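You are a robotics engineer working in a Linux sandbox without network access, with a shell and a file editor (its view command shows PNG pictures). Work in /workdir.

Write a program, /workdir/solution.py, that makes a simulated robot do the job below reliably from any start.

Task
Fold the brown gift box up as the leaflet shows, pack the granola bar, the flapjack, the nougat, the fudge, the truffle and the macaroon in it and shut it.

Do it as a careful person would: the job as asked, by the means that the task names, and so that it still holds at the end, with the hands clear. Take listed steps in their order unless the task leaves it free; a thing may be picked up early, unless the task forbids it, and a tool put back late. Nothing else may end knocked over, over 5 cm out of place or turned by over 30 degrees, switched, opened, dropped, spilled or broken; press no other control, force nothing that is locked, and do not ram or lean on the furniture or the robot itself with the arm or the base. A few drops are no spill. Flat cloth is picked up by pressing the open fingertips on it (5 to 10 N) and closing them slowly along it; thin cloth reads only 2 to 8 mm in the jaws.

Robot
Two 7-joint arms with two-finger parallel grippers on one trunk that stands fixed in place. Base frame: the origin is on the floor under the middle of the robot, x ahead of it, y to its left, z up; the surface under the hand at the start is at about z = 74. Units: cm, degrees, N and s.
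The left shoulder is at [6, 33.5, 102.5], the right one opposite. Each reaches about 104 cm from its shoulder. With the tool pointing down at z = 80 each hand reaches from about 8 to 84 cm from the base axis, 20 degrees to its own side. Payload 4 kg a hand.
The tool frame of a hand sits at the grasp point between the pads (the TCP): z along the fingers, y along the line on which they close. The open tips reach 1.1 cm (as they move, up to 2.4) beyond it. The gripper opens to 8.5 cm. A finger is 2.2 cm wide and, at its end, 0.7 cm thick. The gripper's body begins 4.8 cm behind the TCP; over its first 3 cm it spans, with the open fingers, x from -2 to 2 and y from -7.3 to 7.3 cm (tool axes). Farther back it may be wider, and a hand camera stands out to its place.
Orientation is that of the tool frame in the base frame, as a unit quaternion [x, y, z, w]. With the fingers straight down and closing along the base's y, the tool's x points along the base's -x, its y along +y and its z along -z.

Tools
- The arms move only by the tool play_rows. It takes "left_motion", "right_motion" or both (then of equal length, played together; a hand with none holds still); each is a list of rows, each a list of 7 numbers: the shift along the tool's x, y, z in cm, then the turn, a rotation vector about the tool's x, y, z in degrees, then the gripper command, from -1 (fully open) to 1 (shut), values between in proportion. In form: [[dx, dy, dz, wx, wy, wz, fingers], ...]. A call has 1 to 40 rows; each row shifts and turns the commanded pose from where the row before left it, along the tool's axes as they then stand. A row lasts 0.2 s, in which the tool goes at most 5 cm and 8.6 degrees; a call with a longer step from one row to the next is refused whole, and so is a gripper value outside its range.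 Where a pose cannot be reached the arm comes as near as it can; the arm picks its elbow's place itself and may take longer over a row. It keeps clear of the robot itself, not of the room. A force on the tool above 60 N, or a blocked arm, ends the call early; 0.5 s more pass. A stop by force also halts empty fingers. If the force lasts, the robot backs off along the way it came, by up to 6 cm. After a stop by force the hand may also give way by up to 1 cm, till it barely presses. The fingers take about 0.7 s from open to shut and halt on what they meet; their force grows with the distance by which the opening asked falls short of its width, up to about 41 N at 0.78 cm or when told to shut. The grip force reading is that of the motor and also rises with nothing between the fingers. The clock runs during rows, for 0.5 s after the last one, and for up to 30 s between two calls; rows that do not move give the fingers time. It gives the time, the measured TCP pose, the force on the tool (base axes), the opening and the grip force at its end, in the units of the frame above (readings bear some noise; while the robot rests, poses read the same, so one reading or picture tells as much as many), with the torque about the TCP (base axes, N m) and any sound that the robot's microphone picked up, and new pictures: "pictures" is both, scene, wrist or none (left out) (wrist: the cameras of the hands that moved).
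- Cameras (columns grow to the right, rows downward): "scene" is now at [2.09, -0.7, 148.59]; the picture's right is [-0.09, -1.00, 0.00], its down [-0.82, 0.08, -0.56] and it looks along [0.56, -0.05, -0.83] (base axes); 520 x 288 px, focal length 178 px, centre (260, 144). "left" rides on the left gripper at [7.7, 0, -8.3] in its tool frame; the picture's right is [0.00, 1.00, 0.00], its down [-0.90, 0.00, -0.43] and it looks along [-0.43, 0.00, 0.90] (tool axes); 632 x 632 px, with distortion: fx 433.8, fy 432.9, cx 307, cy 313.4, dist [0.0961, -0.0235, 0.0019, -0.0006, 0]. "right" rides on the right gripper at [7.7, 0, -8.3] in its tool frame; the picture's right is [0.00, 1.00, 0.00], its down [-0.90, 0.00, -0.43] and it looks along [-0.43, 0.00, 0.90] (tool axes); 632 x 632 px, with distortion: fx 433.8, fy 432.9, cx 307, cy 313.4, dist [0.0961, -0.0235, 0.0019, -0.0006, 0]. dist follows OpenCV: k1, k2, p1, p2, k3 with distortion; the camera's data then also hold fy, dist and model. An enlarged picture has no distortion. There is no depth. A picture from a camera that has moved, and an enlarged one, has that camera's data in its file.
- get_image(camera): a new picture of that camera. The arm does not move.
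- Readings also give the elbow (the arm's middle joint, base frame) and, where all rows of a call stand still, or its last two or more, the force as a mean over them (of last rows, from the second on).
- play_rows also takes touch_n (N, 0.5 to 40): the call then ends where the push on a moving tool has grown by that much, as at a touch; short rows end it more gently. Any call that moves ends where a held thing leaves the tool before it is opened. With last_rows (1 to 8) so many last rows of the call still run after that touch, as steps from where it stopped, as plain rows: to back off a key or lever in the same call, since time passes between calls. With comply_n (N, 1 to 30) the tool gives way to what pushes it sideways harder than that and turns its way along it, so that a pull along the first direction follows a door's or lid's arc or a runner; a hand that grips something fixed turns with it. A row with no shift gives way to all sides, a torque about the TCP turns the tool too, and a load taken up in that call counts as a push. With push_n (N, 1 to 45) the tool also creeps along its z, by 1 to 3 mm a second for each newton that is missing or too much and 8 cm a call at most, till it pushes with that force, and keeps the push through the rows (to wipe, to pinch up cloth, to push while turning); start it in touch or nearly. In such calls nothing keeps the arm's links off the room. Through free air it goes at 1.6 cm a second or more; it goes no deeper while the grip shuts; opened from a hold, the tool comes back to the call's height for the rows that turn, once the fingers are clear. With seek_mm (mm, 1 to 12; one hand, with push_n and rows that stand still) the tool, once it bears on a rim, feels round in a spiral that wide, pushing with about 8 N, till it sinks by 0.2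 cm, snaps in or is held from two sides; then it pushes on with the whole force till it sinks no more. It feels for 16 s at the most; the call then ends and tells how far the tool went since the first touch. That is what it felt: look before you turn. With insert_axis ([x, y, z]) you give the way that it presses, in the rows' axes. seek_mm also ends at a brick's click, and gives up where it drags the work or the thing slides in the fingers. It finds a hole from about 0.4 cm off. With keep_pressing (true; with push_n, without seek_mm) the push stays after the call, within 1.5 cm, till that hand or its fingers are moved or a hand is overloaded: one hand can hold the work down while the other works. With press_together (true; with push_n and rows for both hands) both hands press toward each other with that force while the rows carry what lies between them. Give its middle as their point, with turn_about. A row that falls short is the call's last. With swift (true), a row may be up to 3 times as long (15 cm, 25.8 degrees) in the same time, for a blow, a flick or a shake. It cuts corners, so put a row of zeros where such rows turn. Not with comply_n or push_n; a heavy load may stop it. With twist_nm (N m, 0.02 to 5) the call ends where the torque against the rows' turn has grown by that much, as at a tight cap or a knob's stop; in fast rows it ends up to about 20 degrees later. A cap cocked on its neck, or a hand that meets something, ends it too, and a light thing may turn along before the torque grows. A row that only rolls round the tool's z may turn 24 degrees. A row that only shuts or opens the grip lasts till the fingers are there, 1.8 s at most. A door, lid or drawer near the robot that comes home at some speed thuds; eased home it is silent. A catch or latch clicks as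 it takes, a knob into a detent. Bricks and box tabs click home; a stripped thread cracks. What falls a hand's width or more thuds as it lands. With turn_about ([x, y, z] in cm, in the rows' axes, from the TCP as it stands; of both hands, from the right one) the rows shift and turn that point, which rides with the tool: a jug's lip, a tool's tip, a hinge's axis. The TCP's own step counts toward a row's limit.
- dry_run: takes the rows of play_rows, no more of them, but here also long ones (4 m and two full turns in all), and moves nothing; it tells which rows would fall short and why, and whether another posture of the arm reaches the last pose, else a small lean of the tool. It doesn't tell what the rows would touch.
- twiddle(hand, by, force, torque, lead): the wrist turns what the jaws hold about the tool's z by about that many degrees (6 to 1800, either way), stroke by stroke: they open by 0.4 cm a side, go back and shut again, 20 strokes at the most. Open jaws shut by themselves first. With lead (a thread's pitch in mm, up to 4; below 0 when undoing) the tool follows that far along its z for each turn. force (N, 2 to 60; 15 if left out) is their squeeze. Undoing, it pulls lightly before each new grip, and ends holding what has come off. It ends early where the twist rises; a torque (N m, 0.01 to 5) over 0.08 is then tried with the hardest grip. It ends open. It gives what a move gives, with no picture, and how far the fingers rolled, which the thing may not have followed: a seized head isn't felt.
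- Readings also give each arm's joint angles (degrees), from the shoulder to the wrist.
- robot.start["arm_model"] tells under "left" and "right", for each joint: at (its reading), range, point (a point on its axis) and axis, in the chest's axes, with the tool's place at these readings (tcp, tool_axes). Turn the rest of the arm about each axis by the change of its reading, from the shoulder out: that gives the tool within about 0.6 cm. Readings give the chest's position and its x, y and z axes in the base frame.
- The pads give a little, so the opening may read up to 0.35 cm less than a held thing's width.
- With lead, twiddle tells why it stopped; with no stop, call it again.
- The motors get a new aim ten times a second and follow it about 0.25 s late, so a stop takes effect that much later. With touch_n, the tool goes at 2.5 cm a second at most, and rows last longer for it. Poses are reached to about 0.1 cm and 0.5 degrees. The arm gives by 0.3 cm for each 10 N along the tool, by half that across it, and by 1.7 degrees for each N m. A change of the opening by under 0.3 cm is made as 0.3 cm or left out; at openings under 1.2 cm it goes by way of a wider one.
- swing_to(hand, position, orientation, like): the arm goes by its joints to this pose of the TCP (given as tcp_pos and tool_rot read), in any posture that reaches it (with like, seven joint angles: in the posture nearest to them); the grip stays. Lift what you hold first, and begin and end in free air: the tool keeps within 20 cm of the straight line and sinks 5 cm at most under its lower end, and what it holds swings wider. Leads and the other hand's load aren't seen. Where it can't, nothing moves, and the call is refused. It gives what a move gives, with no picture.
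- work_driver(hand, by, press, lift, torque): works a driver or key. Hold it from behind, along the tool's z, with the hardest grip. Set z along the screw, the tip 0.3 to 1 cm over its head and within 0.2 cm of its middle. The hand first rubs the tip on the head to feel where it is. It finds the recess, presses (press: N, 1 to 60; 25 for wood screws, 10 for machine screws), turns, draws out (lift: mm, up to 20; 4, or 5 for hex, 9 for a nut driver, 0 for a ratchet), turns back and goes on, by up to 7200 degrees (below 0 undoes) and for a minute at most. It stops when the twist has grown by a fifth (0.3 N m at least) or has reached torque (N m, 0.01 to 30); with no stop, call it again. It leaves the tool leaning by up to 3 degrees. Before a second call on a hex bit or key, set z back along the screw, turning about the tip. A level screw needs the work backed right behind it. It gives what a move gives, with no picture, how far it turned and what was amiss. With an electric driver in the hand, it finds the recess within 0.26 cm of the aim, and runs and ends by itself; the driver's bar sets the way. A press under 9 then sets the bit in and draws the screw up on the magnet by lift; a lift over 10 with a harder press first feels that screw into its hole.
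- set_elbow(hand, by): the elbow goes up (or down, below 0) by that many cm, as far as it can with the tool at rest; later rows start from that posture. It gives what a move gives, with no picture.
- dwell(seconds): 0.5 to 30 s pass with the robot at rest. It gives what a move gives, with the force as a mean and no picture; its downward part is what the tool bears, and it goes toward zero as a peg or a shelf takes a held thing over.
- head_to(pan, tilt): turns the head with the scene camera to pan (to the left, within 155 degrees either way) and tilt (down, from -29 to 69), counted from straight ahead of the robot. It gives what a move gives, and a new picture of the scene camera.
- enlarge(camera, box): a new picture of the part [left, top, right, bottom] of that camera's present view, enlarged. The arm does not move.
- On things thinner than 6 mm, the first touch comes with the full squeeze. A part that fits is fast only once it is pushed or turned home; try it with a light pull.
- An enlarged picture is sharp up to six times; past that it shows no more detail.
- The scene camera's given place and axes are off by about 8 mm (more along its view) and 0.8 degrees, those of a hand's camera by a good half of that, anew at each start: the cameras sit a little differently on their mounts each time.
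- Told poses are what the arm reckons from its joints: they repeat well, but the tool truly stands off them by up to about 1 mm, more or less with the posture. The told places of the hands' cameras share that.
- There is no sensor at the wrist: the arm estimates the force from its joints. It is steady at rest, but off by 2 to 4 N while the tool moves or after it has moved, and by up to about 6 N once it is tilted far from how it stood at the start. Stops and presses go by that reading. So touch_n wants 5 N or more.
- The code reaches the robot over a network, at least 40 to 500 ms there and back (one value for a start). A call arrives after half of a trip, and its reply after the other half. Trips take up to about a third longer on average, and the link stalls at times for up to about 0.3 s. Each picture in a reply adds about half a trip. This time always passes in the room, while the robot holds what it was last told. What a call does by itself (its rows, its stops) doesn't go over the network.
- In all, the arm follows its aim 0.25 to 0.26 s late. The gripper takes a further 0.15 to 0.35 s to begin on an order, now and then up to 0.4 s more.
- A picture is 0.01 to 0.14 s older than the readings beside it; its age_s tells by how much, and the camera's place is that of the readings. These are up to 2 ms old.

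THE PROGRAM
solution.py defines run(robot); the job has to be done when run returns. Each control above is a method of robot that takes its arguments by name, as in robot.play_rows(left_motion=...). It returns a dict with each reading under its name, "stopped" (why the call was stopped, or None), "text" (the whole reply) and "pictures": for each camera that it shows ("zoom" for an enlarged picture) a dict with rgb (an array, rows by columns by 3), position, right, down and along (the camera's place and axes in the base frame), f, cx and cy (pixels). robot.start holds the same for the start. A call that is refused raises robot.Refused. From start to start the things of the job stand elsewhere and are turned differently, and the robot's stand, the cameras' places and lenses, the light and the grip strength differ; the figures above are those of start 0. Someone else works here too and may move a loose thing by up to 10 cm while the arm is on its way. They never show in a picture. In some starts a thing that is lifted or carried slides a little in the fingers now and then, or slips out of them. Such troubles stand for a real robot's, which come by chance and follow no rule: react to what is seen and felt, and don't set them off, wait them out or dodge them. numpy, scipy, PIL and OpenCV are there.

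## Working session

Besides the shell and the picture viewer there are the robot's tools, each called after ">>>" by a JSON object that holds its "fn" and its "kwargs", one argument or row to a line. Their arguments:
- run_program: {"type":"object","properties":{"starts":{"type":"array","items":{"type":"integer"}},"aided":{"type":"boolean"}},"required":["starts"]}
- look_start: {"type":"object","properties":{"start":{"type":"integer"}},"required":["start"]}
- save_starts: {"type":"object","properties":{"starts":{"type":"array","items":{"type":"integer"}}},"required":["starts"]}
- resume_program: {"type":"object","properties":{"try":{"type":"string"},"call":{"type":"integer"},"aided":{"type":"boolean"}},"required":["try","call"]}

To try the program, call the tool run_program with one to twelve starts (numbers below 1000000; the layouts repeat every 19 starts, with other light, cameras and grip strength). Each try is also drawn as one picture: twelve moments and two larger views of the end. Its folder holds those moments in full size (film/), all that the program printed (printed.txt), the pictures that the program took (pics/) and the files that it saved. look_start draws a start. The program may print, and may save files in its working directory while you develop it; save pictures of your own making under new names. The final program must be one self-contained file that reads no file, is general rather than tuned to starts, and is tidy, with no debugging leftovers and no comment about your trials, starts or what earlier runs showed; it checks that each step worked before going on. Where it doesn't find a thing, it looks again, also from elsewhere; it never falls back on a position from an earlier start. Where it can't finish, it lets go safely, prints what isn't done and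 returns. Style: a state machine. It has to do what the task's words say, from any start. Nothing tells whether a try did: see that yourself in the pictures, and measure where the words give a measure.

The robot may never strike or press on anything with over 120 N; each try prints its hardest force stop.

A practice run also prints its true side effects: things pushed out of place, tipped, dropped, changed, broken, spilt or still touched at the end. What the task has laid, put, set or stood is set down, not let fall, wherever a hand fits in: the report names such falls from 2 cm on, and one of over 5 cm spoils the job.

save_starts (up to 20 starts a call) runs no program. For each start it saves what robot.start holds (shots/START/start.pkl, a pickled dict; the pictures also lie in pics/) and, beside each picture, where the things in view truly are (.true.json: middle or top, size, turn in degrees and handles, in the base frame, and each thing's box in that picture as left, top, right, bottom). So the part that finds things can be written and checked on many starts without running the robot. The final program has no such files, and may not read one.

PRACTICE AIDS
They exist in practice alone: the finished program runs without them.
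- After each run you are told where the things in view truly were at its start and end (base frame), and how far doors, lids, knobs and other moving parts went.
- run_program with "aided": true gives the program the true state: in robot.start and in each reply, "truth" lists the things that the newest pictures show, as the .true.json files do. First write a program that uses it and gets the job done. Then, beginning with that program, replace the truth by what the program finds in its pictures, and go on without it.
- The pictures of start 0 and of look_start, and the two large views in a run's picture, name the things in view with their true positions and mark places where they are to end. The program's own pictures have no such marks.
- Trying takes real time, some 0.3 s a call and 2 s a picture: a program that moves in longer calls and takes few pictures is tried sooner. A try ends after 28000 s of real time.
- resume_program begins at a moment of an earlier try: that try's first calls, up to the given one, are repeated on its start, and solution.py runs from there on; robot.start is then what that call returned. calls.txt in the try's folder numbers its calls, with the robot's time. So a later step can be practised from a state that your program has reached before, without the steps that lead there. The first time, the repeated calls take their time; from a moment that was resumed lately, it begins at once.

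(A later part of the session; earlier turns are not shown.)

```bash
cd /workdir && ls sol dev && wc -l sol/*.py && cat sol/a_geometry.py sol/b_arms.py
```

```text
dev:
aid.py
core.py
e1.py
e10.py
e11.py
e12.py
e13.py
e14.py
e15.py
e16.py
e17.py
e2.py
e3.py
e4.py
e5.py
e6.py
e7.py
e8.py
e9.py
kin.py
lib0.py
mk
mont
off.py
pr
spy.py
t1.py
util.py

sol:
a_geometry.py
b_arms.py
c_blank.py
d_view.py
e_boxfit.py
g_eyes.py
h_folding.py
k_job.py
   88 sol/a_geometry.py
  183 sol/b_arms.py
   78 sol/c_blank.py
  101 sol/d_view.py
  150 sol/e_boxfit.py
  111 sol/g_eyes.py
  272 sol/h_folding.py
  146 sol/k_job.py
 1129 total
"""Folds the gift box as its leaflet shows, packs the six sweets and shuts it.

The job is a state machine: every round looks at the table, picks the first state whose work is
not done yet and runs it. Lengths are in cm, angles in degrees, forces in N.
"""
import re
from collections import Counter, namedtuple
from itertools import product

import cv2
import numpy as np
from scipy import ndimage
from scipy.optimize import least_squares
from scipy.spatial import cKDTree
from scipy.spatial.transform import Rotation

X, Y, Z = np.eye(3)
HANDS = ("left", "right")
TABLE_HEIGHT = 74.0


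class Setback(Exception):
    """A state cannot go on as planned: the hands withdraw and the table is looked at again."""


# ---------------------------------------------------------------------------------- geometry

def unit(v):
    v = np.asarray(v, float)
    return v / np.linalg.norm(v, axis=-1, keepdims=True)


def cos_sin(degrees):
    return np.cos(np.radians(degrees)), np.sin(np.radians(degrees))


def wrap(degrees):
    return (degrees + 180.0) % 360.0 - 180.0


def azimuth(v):
    return np.degrees(np.arctan2(v[1], v[0]))


def heading(degrees):
    return np.array([*cos_sin(degrees), 0.0])


def rotation(vector):
    return Rotation.from_rotvec(vector, degrees=True).as_matrix()


def rotation_vector(matrix):
    return Rotation.from_matrix(matrix).as_rotvec(degrees=True)


def sweep(first, last, step):
    """Evenly spaced values from first to last, at most step apart."""
    return np.linspace(first, last, int(np.ceil(abs(last - first) / step)) + 1)


class Frame:
    """A level frame on the table top; side = -1 mirrors its y axis."""

    def __init__(self, x=0.0, y=0.0, yaw=0.0, side=1):
        self.place, self.side = np.array([x, y, yaw], float), side
        self.origin, self.yaw = np.array([x, y, TABLE_HEIGHT]), yaw
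        self.axes = np.column_stack([heading(yaw), side * heading(yaw + 90), Z])

    def moved(self, by):
        return Frame(*(self.place + by), self.side)

    def world(self, points):
        return self.origin + np.asarray(points, float) @ self.axes.T

    def local(self, points):
        return (np.asarray(points, float) - self.origin) @ self.axes

    def pose(self, tip, gap=0.0, camera=X, along=-Z):
        """The hand with the point between its tips at tip and its camera on the given side."""
        z = unit(self.axes @ along)
        y = unit(np.cross(z, self.axes @ camera))
        return Pose(self.world(tip) - z * tip_length(gap), np.column_stack([np.cross(y, z), y, z]), gap)


TABLE = Frame()


# ---------------------------------------------------------------------------------- the arms

Pose = namedtuple("Pose", "pos rot gap")
FULL_GAP = 8.5
PAD_HALF_WIDTH, PAD_THICKNESS = 1.1, 0.65
SHOULDER = {"left": np.array([6.0, 33.5, 102.5]), "right": np.array([6.0, -33.5, 102.5])}
HAND_LENGTH, WRIST_REACH = 30.95, 71.0


class Slipped(Setback):
    """What the hand carried has left it."""


def tip_length(gap):
    """How far the finger tips reach beyond the TCP at an opening."""
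    return float(np.interp(gap, [1, 2.5, 4, 5, 6, 7, 8, 8.5], [2.4, 2.35, 2.2, 2.05, 1.87, 1.62, 1.29, 1.1]))


def tip_of(pose):
    return pose.pos + pose.rot[:, 2] * tip_length(pose.gap)


def wrist_of(pose):
    return pose.pos - pose.rot[:, 2] * HAND_LENGTH


def shifted(pose, by):
    return pose._replace(pos=pose.pos + by)


def raised(pose, height):
    """The pose with its tips at least that high over the table."""
    return shifted(pose, Z * max(0.0, TABLE_HEIGHT + height - tip_of(pose)[2]))


def leaning(toward, degrees):
    """Direction of the fingers of a hand whose wrist leans that far toward a level direction."""
    c, s = cos_sin(degrees)
    return -c * Z - s * unit(toward)


def hand_balls(pose):
    """Balls (x, y, z, radius) that together hold the fingers, the gripper and its camera."""
    half = pose.gap / 2
    finger = [(half + 0.6, 0.9, 1.0), (half + 0.8, 2.8, 1.2), (half + 1.6, 5.6, 1.7), (4 + 0.3 * half, 8.6, 2.2)]
    balls = np.array([(0, side * y, -back, radius) for y, back, radius in finger for side in (-1, 1)]
                     + [(-1, 0, -13, 4.5), (8.3, 0, -12.6, 3.2), (1, 0, -19, 6), (0, 0, -26, 5), (0, 0, -33, 5.5)])
    return np.c_[tip_of(pose) + balls[:, :3] @ pose.rot.T, balls[:, 3]]


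def lean_and_roll(hand, pose):
    """Splits an orientation into a lean and the camera's bearing, counted away from the shoulder."""
    z = pose.rot[:, 2]
    axis = np.cross(-Z, z)
    lean = axis / max(np.linalg.norm(axis), 1e-9) * np.degrees(np.arccos(np.clip(-z[2], -1, 1)))
    outward = azimuth(pose.pos - SHOULDER[hand])
    return lean, outward + wrap(azimuth(rotation(-lean) @ pose.rot[:, 0]) - outward)


def glide(hand, start, end):
    """Poses from start to end that roll the way the wrist's range allows."""
    (lean0, roll0), (lean1, roll1) = lean_and_roll(hand, start), lean_and_roll(hand, end)
    poses = []
    for t in np.linspace(0, 1, 2 + int(abs(roll1 - roll0) // 60))[1:]:
        camera = heading(roll0 + t * (roll1 - roll0))
        upright = np.column_stack([camera, np.cross(-Z, camera), -Z])
        rot = rotation(lean0 + t * (lean1 - lean0)) @ upright
        poses.append(Pose(start.pos + t * (end.pos - start.pos), rot, end.gap))
    return poses


def in_steps(start, path, step):
    """The path cut into steps that fit into one row each."""
    poses = []
    for end in path:
        spin = rotation_vector(start.rot.T @ end.rot)
        count = int(max(1, np.ceil(np.linalg.norm(end.pos - start.pos) / step), np.ceil(np.linalg.norm(spin) / 8.4)))
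        for t in np.arange(1, count + 1) / count:
            poses.append(Pose(start.pos + t * (end.pos - start.pos), start.rot @ rotation(spin * t), end.gap))
        start = end
    return poses


class Arms:
    """Plays paths of poses on the robot and keeps the commanded poses and the last readings."""

    # Out of the head camera's way, with the elbows turned in, away from anything beside the robot.
    HOME = {"left": TABLE.pose((45, 38, 24)), "right": TABLE.pose((45, -31, 24))}
    POSTURE = {"left": [15, 14, 29, 99, -8, 68, 14], "right": [50, 20, 62, 100, -18, 71, 16]}

    def __init__(self, robot):
        self.robot, self.reading = robot, robot.start
        self.aim = {hand: self.measured(hand) for hand in HANDS}
        self.clicks = 0

    def measured(self, hand):
        rot = Rotation.from_quat(self.reading[hand + "_tool_rot"]).as_matrix()
        gap = float(np.clip(self.reading[hand + "_opening"], 0, FULL_GAP))
        return Pose(np.array(self.reading[hand + "_tcp_pos"], float), rot, gap)

    def lag(self, hand):
        """How far the hand is held back from its aim."""
        return self.measured(hand).pos - self.aim[hand].pos

    def balls(self, hand):
        """Balls that hold the hand and its forearm."""
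        pose = self.measured(hand)
        forearm = np.linspace(wrist_of(pose), self.reading[hand + "_elbow"], 9)
        return np.vstack([hand_balls(pose), np.c_[forearm, np.full(9, 5.0)]])

    def play(self, paths, step=4.5, rest=0, carrying=False):
        """Moves the hands together along their paths and rests for some rows at the end."""
        poses = {hand: in_steps(self.aim[hand], path, step) + path[-1:] * rest for hand, path in paths.items()}
        count = min(40, max(map(len, poses.values())))
        motions = {hand + "_motion": [self._row(hand, path[min(i, len(path) - 1)]) for i in range(count)]
                   for hand, path in poses.items()}
        self._note(self.robot.play_rows(**motions))

        stop = self.reading["stopped"] or ""
        slack = [hand for hand in HANDS if f"({hand} hand)" in stop or self._fell_short(hand)]
        for hand in slack:
            poses.setdefault(hand, [self.aim[hand]])
            self.aim[hand] = self.measured(hand)._replace(gap=self.aim[hand].gap)
        if "left the tool" in stop:
            if carrying:
                raise Slipped(stop)
            # Card that springs off a finger ends a call too; the path simply goes on.
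            row = re.search(r"row (\d+)", stop)
            count = max(1, int(row[1])) if row else count
        elif stop or slack:
            raise Setback(stop or f"the {slack[0]} hand cannot get there")

        ahead = {hand: path[count:] or path[-1:] for hand, path in poses.items() if path[count:] or hand in slack}
        if ahead:
            self.play(ahead, 4.9, carrying=carrying)

    def move(self, hand, path, **options):
        self.play({hand: path}, **options)

    def route(self, hand, goal, height):
        """A path up to a height of the tips, over to above the goal and down onto it."""
        up = raised(self.aim[hand], height)
        return [up, *glide(hand, up, raised(goal, height)), goal]

    def go_home(self, heights):
        away = [hand for hand in heights if self.aim[hand] is not self.HOME[hand]]
        if away:
            self.play({hand: self.route(hand, self.HOME[hand], heights[hand]) for hand in away})
        for hand in away:
            drift = np.subtract(self.reading[hand + "_joint angles"], self.POSTURE[hand])
            if np.abs(drift).max() > 12 or np.linalg.norm(self.lag(hand)) > 0.2:
                self.swing_home(hand)
            self.aim[hand] = self.HOME[hand]

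    def swing_home(self, hand):
        home = self.HOME[hand]
        self._note(self.robot.swing_to(hand=hand, position=home.pos.tolist(), like=self.POSTURE[hand],
                                       orientation=Rotation.from_matrix(home.rot).as_quat().tolist()))
        if self.reading["stopped"]:
            self.aim[hand] = self.measured(hand)
            raise Setback(self.reading["stopped"])
        self.aim[hand] = home._replace(gap=self.aim[hand].gap)

    def wait(self, seconds):
        self._note(self.robot.dwell(seconds=seconds))

    def _row(self, hand, new):
        old, self.aim[hand] = self.aim[hand], new
        grip = np.clip(1 - 2 * new.gap / FULL_GAP, -1, 1)
        return [float(v) for v in (*(old.rot.T @ (new.pos - old.pos)), *rotation_vector(old.rot.T @ new.rot), grip)]

    def _note(self, reading):
        self.reading = reading
        self.clicks += sum(line.count("click") for line in reading["text"].splitlines() if line.startswith("heard"))

    def _fell_short(self, hand):
        """Whether the robot has given up the aim, rather than being held back from it by a load."""
        twist = np.linalg.norm(rotation_vector(self.aim[hand].rot.T @ self.measured(hand).rot))
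        load = np.linalg.norm(self.reading[hand + "_wrist_force"])
        return (hand + " hand out of reach" in self.reading["text"]
                or np.linalg.norm(self.lag(hand)) > 0.5 + 0.09 * load or twist > 1.5 + 0.2 * load)
```

```bash
cd /workdir && cat sol/c_blank.py sol/d_view.py
```

```text
# ---------------------------------------------------------------------------------- the box
# Box frame: the origin lies under the middle of the base, x points away from the robot and y
# toward the lid. A panel turns up about a line through its hinge point, square to "out".

Panel = namedtuple("Panel", "parent hinge out corners")
Slab = namedtuple("Slab", "rot shift")
CARD = 0.3
WALL = 4.85
ENDS = {"far": 1, "near": -1}


def cut_blank():
    def panel(parent, hinge, out, corners):
        return Panel(parent, np.array([*hinge, CARD / 2]), out, np.array([(*c, CARD / 2) for c in corners]))

    def strip(parent, y0, half0, y1, half1):
        return panel(parent, (0, y0), np.sign(y1 - y0) * Y, [(half0, y0), (half1, y1), (-half1, y1), (-half0, y0)])

    panels = {
        "base": strip(None, 8.15, 8.65, -8.15, 8.65),
        "front wall": strip("base", -8.15, 8.8, -12.95, 8.8),
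        "wall top": strip("front wall", -12.95, 8.4, -13.65, 8.4),
        "inner wall": strip("wall top", -13.65, 8.35, -18.35, 8.1),
        "back wall": strip(None, 8.15, 8.65, 12.95, 8.65),
        "lid": strip("back wall", 12.95, 8.2, 28.26, 8.2),
        "flap": strip("lid", 28.26, 7.7, 32.25, 6.6),
    }
    side = [(8.65, -7.83), (13.5, -7.83), (13.5, 7.83), (8.65, 7.83)]
    wing = [(8.2, 13.4), (9.65, 13.85), (10.7, 14.8), (12.2, 17.8), (12.2, 26.0), (8.2, 27.6)]
    for end, sx in ENDS.items():
        panels[end + " side"] = panel("base", (8.65 * sx, 0), sx * X, np.multiply(side, (sx, 1)))
        panels[end + " wing"] = panel("lid", (8.2 * sx, 21.9), sx * X, np.multiply(wing, (sx, 1)))
        for row, sy, tip in (("front", -1, 13.85), ("back", 1, 13.33)):
            ear = [(8.95, 7.83), (13.33, 7.83), (13.33, tip - 1.9), (12.33, tip), (8.95, tip)]
            panels[f"{end} {row} ear"] = panel(end + " side", (11.1 * sx, 7.83 * sy), sy * Y, np.multiply(ear, (sx, sy)))
    return panels


PANELS = cut_blank()


def rim_of(panel):
    """Points round a panel, the outward direction at each, and whether the card is cut there."""
    points, outward = [], []
    for a, b in zip(panel.corners, np.roll(panel.corners, -1, axis=0)):
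        out = unit(np.cross(b - a, Z))
        count = round(np.linalg.norm(b - a) / 0.6)
        points += [a + (b - a) * (i + 0.5) / count for i in range(count)]
        outward += [out * np.sign(out @ (a - panel.corners.mean(axis=0)))] * count
    outlines = [np.float32(other.corners[:, :2]) for other in PANELS.values()]
    cut = [all(cv2.pointPolygonTest(outline, (p + 0.05 * out)[:2], False) < 0 for outline in outlines)
           for p, out in zip(points, outward)]
    return np.array(points), np.array(outward), np.array(cut)


RIMS = {name: rim_of(panel) for name, panel in PANELS.items()}


def fold_up(angles):
    """How each panel has moved from the flat blank at these hinge angles."""
    slabs = {}
    for name, panel in PANELS.items():
        parent = slabs.get(panel.parent, Slab(np.eye(3), np.zeros(3)))
        rot = parent.rot @ rotation(np.array([panel.out[1], -panel.out[0], 0]) * angles[name])
        slabs[name] = Slab(rot, parent.shift + (parent.rot - rot) @ panel.hinge)
    return slabs


def carried(slab, points):
    return points @ slab.rot.T + slab.shift


def solids_of(slabs):
    """The corners of every panel, with the card's thickness."""
    return [carried(slab, np.vstack([PANELS[name].corners + Z * z for z in (-CARD / 2, CARD / 2)]))
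            for name, slab in slabs.items()]


# ---------------------------------------------------------------------------------- pictures

def tones(rgb):
    """Per pixel: a redness that shadows hardly change, yellowness, and brightness, as logarithms."""
    red, green, blue = cv2.split(np.log(cv2.GaussianBlur(np.float32(rgb), (0, 0), 0.8) + 4))
    return np.dstack([red - green - 0.35 * (green - blue), green - blue, green])


def read_at(image, pixels, outside=0.0):
    return ndimage.map_coordinates(np.float32(image), [pixels[..., 1], pixels[..., 0]], order=1, cval=outside)


class Camera:
    """What is learned about a camera: how far off its mount is, and how the table looks in it."""

    def __init__(self):
        self.mount = np.zeros(6)
        self.table_tone = None


class View:
    """A picture, with its colours counted from the table's."""

    def __init__(self, picture, camera, hidden=()):
        self.picture, self.camera = picture, camera
        self.shape = picture["rgb"].shape[:2]
        self.remount(camera.mount)
        tone = tones(picture["rgb"])
        if camera.table_tone is None:
            lit = tone[tone[..., 2] > np.median(tone[..., 2]) - 0.2]
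            camera.table_tone = np.median(lit[lit[:, 0] < np.percentile(lit[:, 0], 8) + 0.04], axis=0)
        self.red, self.yellow, self.light = cv2.split(np.float32(tone - camera.table_tone))
        self.open = ~self._covered(hidden)
        self.table = self.open & (self.red < 0.06) & (self.red > -0.15) & (self.light > -1.3)
        self.card = self.open & (self.red > 0.1) & (self.red < 0.27) & (self.yellow > 0.07) & (self.light > -1.6)

    def remount(self, mount):
        axes = np.column_stack([self.picture[key] for key in ("right", "down", "along")])
        self.eye = np.array(self.picture["position"]) + axes @ mount[:3]
        self.axes = axes @ rotation(mount[3:])

    def project(self, points):
        lens = self.picture
        seen = (points - self.eye) @ self.axes
        x, y = np.moveaxis(np.clip(seen[..., :2] / np.maximum(seen[..., 2:], 1e-3), -1.6, 1.6), -1, 0)
        if lens.get("dist") is None:
            return np.stack([lens["cx"] + lens["f"] * x, lens["cy"] + lens["f"] * y], -1) - 0.5
        k1, k2, p1, p2, k3 = lens["dist"]
        r = x * x + y * y
        gain = 1 + r * (k1 + r * (k2 + r * k3))
        x, y = x * gain + 2 * p1 * x * y + p2 * (r + 2 * x * x), y * gain + p1 * (r + 2 * y * y) + 2 * p2 * x * y
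        return np.stack([lens["cx"] + lens["f"] * x, lens["cy"] + lens["fy"] * y], -1)

    def pixels_per_cm(self, points):
        return self.picture["f"] / np.maximum((points - self.eye) @ self.axes[:, 2], 1.0)

    def _covered(self, balls):
        mask = np.zeros(self.shape, np.uint8)
        for *centre, radius in balls:
            if (centre - self.eye) @ self.axes[:, 2] > 3 * radius:
                paint(mask, [self.project(centre + radius * BALL)])
        return mask > 0

    def silhouette(self, frame, solids):
        return paint(np.zeros(self.shape, np.uint8), [self.project(frame.world(solid)) for solid in solids])

    def cast(self, points):
        """Where on the table top the points appear to lie."""
        rays = points - self.eye
        return (self.eye + rays * (TABLE_HEIGHT - self.eye[2]) / rays[..., 2:])[..., :2]

    def plan(self, image, xs, ys):
        """The image laid out on the table top, with rows at xs and columns at ys."""
        return read_at(image, self.project(np.dstack(np.broadcast_arrays(xs[:, None], ys, TABLE_HEIGHT))))

    def match(self, evidence, frame, solids, reach, turns, cell):
        """The frame near a guess where the solids cover most evidence, and the share they cover."""
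        size = max(np.linalg.norm(self.cast(frame.world(s)) - frame.origin[:2], axis=1).max() for s in solids)
        half, shifts = int(1.25 * size / cell), int(reach / cell)
        steps = cell * np.arange(-half - shifts, half + shifts + 1)
        plan = self.plan(evidence, frame.origin[0] + steps, frame.origin[1] + steps)
        fits = []
        for by in turns:
            turned = frame.moved((0, 0, by))
            outlines = [(self.cast(turned.world(s)) - frame.origin[:2])[:, ::-1] / cell + half for s in solids]
            stencil = np.float32(paint(np.zeros((2 * half + 1,) * 2, np.uint8), outlines))
            _, score, _, (column, row) = cv2.minMaxLoc(cv2.matchTemplate(plan, stencil, cv2.TM_CCORR))
            fits.append((score, score / stencil.sum(), turned.moved(((row - shifts) * cell, (column - shifts) * cell, 0))))
        _, share, best = max(fits, key=lambda fit: fit[0])
        return best, share


BALL = unit([p for p in product((-1, 0, 1), repeat=3) if any(p)])


def paint(mask, point_sets):
    for points in point_sets:
        cv2.fillConvexPoly(mask, cv2.convexHull(np.int32(np.round(16 * points))), 1, shift=4)
    return mask
```

```bash
cd /workdir && cat sol/e_boxfit.py sol/g_eyes.py
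```

```text
# ---------------------------------------------------------------------------------- finding the box

Edges = namedtuple("Edges", "panel flat normal found")


def card_evidence(view):
    return np.float32(view.card) - view.table


def find_edges(view, frame, slabs, reach):
    """Pairs points of the box's outline with the nearest place where card gives way to table."""
    parts = []
    for index, (name, slab) in enumerate(slabs.items()):
        flat, outward, _ = RIMS[name]
        middle, ahead, out, up = (view.project(frame.world(carried(slab, flat + by)))
                                  for by in (0, 0.1 * np.cross(outward, Z), 0.1 * outward, Z * CARD / 2))
        normal = unit((ahead - middle)[:, ::-1] * (1, -1) + 1e-9)
        normal *= np.sign(np.sum(normal * (out - middle), axis=1, keepdims=True))
        flat = flat + Z * CARD / 2 * np.sign(np.sum(normal * (up - middle), axis=1, keepdims=True))
        parts.append((np.full(len(flat), index), flat, normal, frame.world(carried(slab, flat))))
    panel, flat, normal, points = map(np.concatenate, zip(*parts))
    pixels, scale = view.project(points), view.pixels_per_cm(points)[:, None]
    mask = view.silhouette(frame, solids_of(slabs))
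    bare = sum(read_at(mask, pixels + normal * (2 + scale * cm), outside=1) for cm in (0, 0.25, 0.5)) < 0.1

    steps = np.arange(-reach - 0.4, reach + 0.41, 0.1)
    line = pixels[:, None] + steps[:, None] * (scale * normal)[:, None]
    red, card, table = (read_at(image, line) for image in (view.red - 0.085, view.card, view.table))
    before, after = red[:, 3:-4], red[:, 4:-3]
    border = (before > 0) & (after <= 0) & (card[:, :-7] > 0.5) & (table[:, 7:] > 0.5)
    offsets = np.where(border, steps[3:-4] + 0.1 * before / np.maximum(before - after, 1e-6), 99.0)
    offset = offsets[np.arange(len(offsets)), np.abs(offsets).argmin(axis=1)]
    keep = bare & (offset < 99)
    return Edges(panel[keep], flat[keep], (normal / scale)[keep], (pixels + offset[:, None] * scale * normal)[keep])


def misfit(view, frame, slabs, edges):
    """How far the model's outline lies from the edges found, in cm."""
    rot, shift = (np.array(part)[edges.panel] for part in zip(*slabs.values()))
    points = frame.world(np.einsum("nij,nj->ni", rot, edges.flat) + shift)
    return np.sum(edges.normal * (view.project(points) - edges.found), axis=1)


def soften(errors, scale):
    """Errors recast so that a sum of their squares gives little weight to the large ones."""
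    return np.sign(errors) * np.sqrt(np.log1p((errors / scale) ** 2))


def fit_box(view, frame, angles, loose=()):
    """Refines the box's place, and the angles of the loose hinges, on its outline."""
    def model(p):
        return frame.moved(p[:3]), {**angles, **{name: angles[name] + by for name, by in zip(loose, p[3:])}}

    def errors(p):
        placed, bent = model(p)
        return np.r_[soften(misfit(view, placed, fold_up(bent), edges), reach / 5), p[:3] / 3, p[3:] / 4]

    p = np.zeros(3 + len(loose))
    for reach in (1.5, 0.8, 0.5):
        edges = find_edges(view, model(p)[0], fold_up(model(p)[1]), reach)
        p = least_squares(errors, p, max_nfev=8).x
    return model(p)


def find_blank(view, flat):
    """The flat blank anywhere within reach, or None."""
    solids = solids_of(fold_up(flat))
    fits = [view.match(card_evidence(view), Frame(45, 0, 0, side), solids, 35, sweep(-90, 90, 3), 0.5) for side in (1, -1)]
    frame, share = max(fits, key=lambda fit: fit[1])
    return fit_box(view, frame, flat)[0] if share > 0.75 else None


def calibrate(views, frame, flat):
    """Fits the blank's place and the cameras' mounts to all views. Gives the place and the worst misfit."""
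    cameras = list(dict.fromkeys(view.camera for view in views))
    slabs = fold_up(flat)

    def misfits(p):
        for camera, mount in zip(cameras, p[3:].reshape(-1, 6)):
            camera.mount = mount.copy()
        for view in views:
            view.remount(view.camera.mount)
        return [misfit(view, frame.moved(p[:3]), slabs, found) for view, found in zip(views, edges)]

    guesses = [view.match(card_evidence(view), frame, solids_of(slabs), 4, [0], 0.25)[0] for view in views]
    edges = [find_edges(view, fit_box(view, guess, flat)[0], slabs, 0.8) for view, guess in zip(views, guesses)]
    p = np.zeros(3 + 6 * len(cameras))
    for scale in (0.5, 0.1, 0.06):
        p = least_squares(lambda q: np.r_[soften(np.concatenate(misfits(q)), scale), q[3:] / 0.25], p, max_nfev=12).x
        misfits(p)
        edges = [find_edges(view, frame.moved(p[:3]), slabs, 0.8) for view in views]
    return frame.moved(p[:3]), max(np.percentile(np.abs(m), 75) if len(m) > 20 else np.inf for m in misfits(p))


def in_sight(eye, slabs, points):
    """Which of the points, given like the eye in the box frame, no panel hides."""
    seen = np.ones(len(points), bool)
    for name, slab in slabs.items():
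        start, end = (eye - slab.shift) @ slab.rot, (points - slab.shift) @ slab.rot
        share = (CARD / 2 - start[2]) / (end[:, 2] - start[2] + 1e-9)
        hits = (start + share[:, None] * (end - start))[:, :2]
        corners = PANELS[name].corners[:, :2]
        seen &= ~((0 < share) & (share < 1) & np.all((corners.min(axis=0) < hits) & (hits < corners.max(axis=0)), axis=1))
    return seen


def branch(name):
    """A panel and all panels that hang on it."""
    return [name] + [part for child, panel in PANELS.items() if panel.parent == name for part in branch(child)]


def flutes(view, frame, slabs, names):
    """How well the panels' cut edges lie on dark, rippled lines, as which corrugated card shows."""
    eye = frame.local(view.eye)
    parts = []
    for name in names:
        flat, outward, cut = RIMS[name]
        slab = slabs[name]
        parts.append((carried(slab, flat[cut]), outward[cut] @ slab.rot.T, np.cross(outward[cut], Z) @ slab.rot.T))
    points, outward, tangent = map(np.concatenate, zip(*parts))
    shown = (np.sum(outward * unit(eye - points), axis=1) > 0.3) & in_sight(eye, slabs, points + 0.1 * outward)
    points, tangent = frame.world(points[shown]), tangent[shown] @ frame.axes.T
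    across = 0.32 * unit(np.cross(tangent, points - view.eye))
    line = points + sweep(-0.4, 0.4, 0.1)[:, None, None] * tangent
    left, middle, right = (read_at(view.light, view.project(line + side * across)) for side in (-1, 0, 1))
    depth = np.minimum(left.mean(axis=0), right.mean(axis=0)) - middle.mean(axis=0)
    ripple = middle.std(axis=0) - np.maximum(left.std(axis=0), right.std(axis=0))
    return np.sum(np.sqrt(np.clip(depth, 0, 0.4) * np.clip(ripple, 0, 0.1)) * read_at(view.open, view.project(points)))


def measure_hinge(view, frame, angles, name, low, high):
    """The angle of one hinge that agrees best with the picture; among equals, the nearest to the present."""
    evidence = card_evidence(view) / view.pixels_per_cm(frame.origin) ** 2
    moving = branch(name)

    def score(angle):
        slabs = fold_up({**angles, name: angle})
        area = np.vdot(evidence, view.silhouette(frame, solids_of(slabs)))
        return area + 5 * flutes(view, frame, slabs, moving) - 0.01 * abs(angle - angles[name])

    return max(sweep(low, high, 1.5), key=score)


def missing_card(view, frame, angles):
    """The area in which the picture shows table where the model has card, in square cm."""
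    scale = view.pixels_per_cm(frame.origin)
    inner = cv2.distanceTransform(view.silhouette(frame, solids_of(fold_up(angles))), cv2.DIST_L2, 3) > 0.5 * scale
    return ndimage.binary_opening(inner & view.table, iterations=max(1, round(0.3 * scale))).sum() / scale ** 2


# ---------------------------------------------------------------------------------- keeping track

class Scene:
    """What is known about the table, the box and the things round it, and the looks that keep it up."""

    CELL = 0.3
    XS, YS = np.arange(15, 95, CELL), np.arange(-65, 65, CELL)

    def __init__(self, robot, arms):
        self.robot, self.arms = robot, arms
        self.cameras = {name: Camera() for name in ("scene", *HANDS)}
        self.head = self.box = self.near_edge = self.right_edge = None
        self.angles = dict.fromkeys(PANELS, 0.0)
        self.clutter, self.leaflet = [], np.zeros((0, 3))

    def turn_head(self, pan):
        self.head = self.robot.head_to(pan=pan, tilt=56)["pictures"]["scene"]

    def zoom(self, points, margin):
        """An enlarged picture from the head that holds the points, with a margin round them."""
        lens = View(self.head, Camera())
        lens.remount(self.cameras["scene"].mount)
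        pixels = lens.project((np.reshape(points, (-1, 1, 3)) + margin * BALL).reshape(-1, 3))
        full = np.array(lens.shape[::-1])
        half = np.clip(np.ptp(pixels, axis=0), full / 6, full) / 2
        middle = np.clip((pixels.min(axis=0) + pixels.max(axis=0)) / 2, half, full - half)
        reply = self.robot.enlarge(camera="scene", box=[round(v) for v in (*(middle - half), *(middle + half))])
        arms = np.vstack([self.arms.balls(hand) for hand in HANDS]) + (0, 0, 0, 0.6)
        return View(reply["pictures"]["zoom"], self.cameras["scene"], arms)

    def hand_view(self, hand):
        return View(self.robot.get_image(camera=hand)["pictures"][hand], self.cameras[hand])

    def overview(self):
        return self.zoom(TABLE.world([(18, -42, 0), (18, 48, 0), (92, 0, 0)]), 0)

    def box_points(self, names=PANELS):
        """Points on the panels and round their rims, in the box frame."""
        slabs = fold_up(self.angles)
        rims = [carried(slabs[name], RIMS[name][0]) for name in names]
        return np.vstack(rims + [rim[::2] * share + rim.mean(axis=0) * (1 - share) for rim in rims for share in (0.3, 0.65)])

    def find_box(self):
        for pan in (0, 25, -25):
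            self.turn_head(pan)
            self.cameras["scene"] = Camera()
            self.box = find_blank(self.overview(), self.angles)
            if self.box:
                return
        raise Setback("the flat box is not in sight")

    def survey(self, hinges=()):
        """With the hands out of the way: finds the box, measures these hinges and maps the table."""
        wide = self.overview()
        for reach, turns in ((20, sweep(-45, 45, 3)), (1.2, sweep(-3, 3, 1.5))):
            self.box, _ = wide.match(card_evidence(wide), self.box, solids_of(fold_up(self.angles)), reach, turns, 0.4)
        view = self.zoom(self.box.world(self.box_points()), 3)
        self._refit(view)
        for name in hinges:
            self.measure(name)
        if missing_card(view, self.box, self.angles) > 4:
            for name in [name for name in PANELS if name != "base" and "ear" not in name.split()] * 2:
                self.angles[name] = measure_hinge(wide, self.box, self.angles, name, 0, 105)
        self._refit(view)
        self._map_table(wide)

    def measure(self, name):
        """Reads a hinge's angle off a close view of where its panels can be."""
        reach = []
        for angle in (0, 45, 90):
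            slabs = fold_up({**self.angles, name: angle})
            reach += solids_of({part: slabs[part] for part in branch(name)})
        view = self.zoom(self.box.world(np.vstack(reach)), 1)
        low = -30 if name.endswith(" ear") else 0
        self.angles[name] = measure_hinge(view, self.box, self.angles, name, low, 105)

    def confirm(self, tolerance=0.9):
        """With a hand about to touch: brings the box's place up to date, unless it has been moved."""
        before = self.box
        points = self.box_points()
        view = self.zoom(before.world(points), 2)
        self._refit(view)
        shift = np.linalg.norm(self.box.world(points) - before.world(points), axis=1).mean()
        if shift > tolerance or missing_card(view, self.box, self.angles) > 8:
            raise Setback("the box has moved")

    def _refit(self, view):
        loose = [name for name in ("base", "back wall", "lid", "flap", "far side", "far wing", "front wall")
                 if self.angles[name]]
        self.box, self.angles = fit_box(view, self.box, self.angles, loose)

    def _map_table(self, view):
        """Finds the table's edges, the foot of what stands on it, and the small things that lie on it."""
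        xs, ys = self.XS, self.YS
        box = ndimage.binary_dilation(view.silhouette(self.box, solids_of(fold_up(self.angles))), iterations=3)
        free = view.plan(view.table, xs, ys) > 0.5
        self.near_edge = xs[np.argmax(free[:, np.abs(ys) < 40].mean(axis=1) > 0.15)] + 0.7
        self.right_edge = ys[np.argmax(free[(xs > 35) & (xs < 75)].mean(axis=0) > 0.15)]

        taken = view.plan(view.open & ~view.table & ~box, xs, ys) > 0.5
        taken &= (xs[:, None] > self.near_edge + 0.5) & (ys > self.right_edge + 1.5)
        large = cv2.morphologyEx(np.uint8(ndimage.binary_fill_holes(taken)), cv2.MORPH_OPEN, np.ones((5, 61))) > 0
        foot = [(xs[np.argmax(column)], y, 0) for y, column in zip(ys[::3], large.T[::3]) if column.any()]
        self.leaflet = TABLE.world([point + height * (Z + 0.45 * X) for point in foot for height in range(0, 28, 2)]
                                   or np.zeros((0, 3)))
        small = ndimage.binary_opening(taken & ~ndimage.binary_dilation(large, iterations=2), iterations=2)
        labels, count = ndimage.label(ndimage.binary_closing(small, iterations=2))
        cells = [np.nonzero(labels == label) for label in range(1, count + 1)]
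        self.clutter = [TABLE.world(np.c_[xs[i], ys[j], 0 * i]) for i, j in cells if len(i) * self.CELL ** 2 > 2]
```

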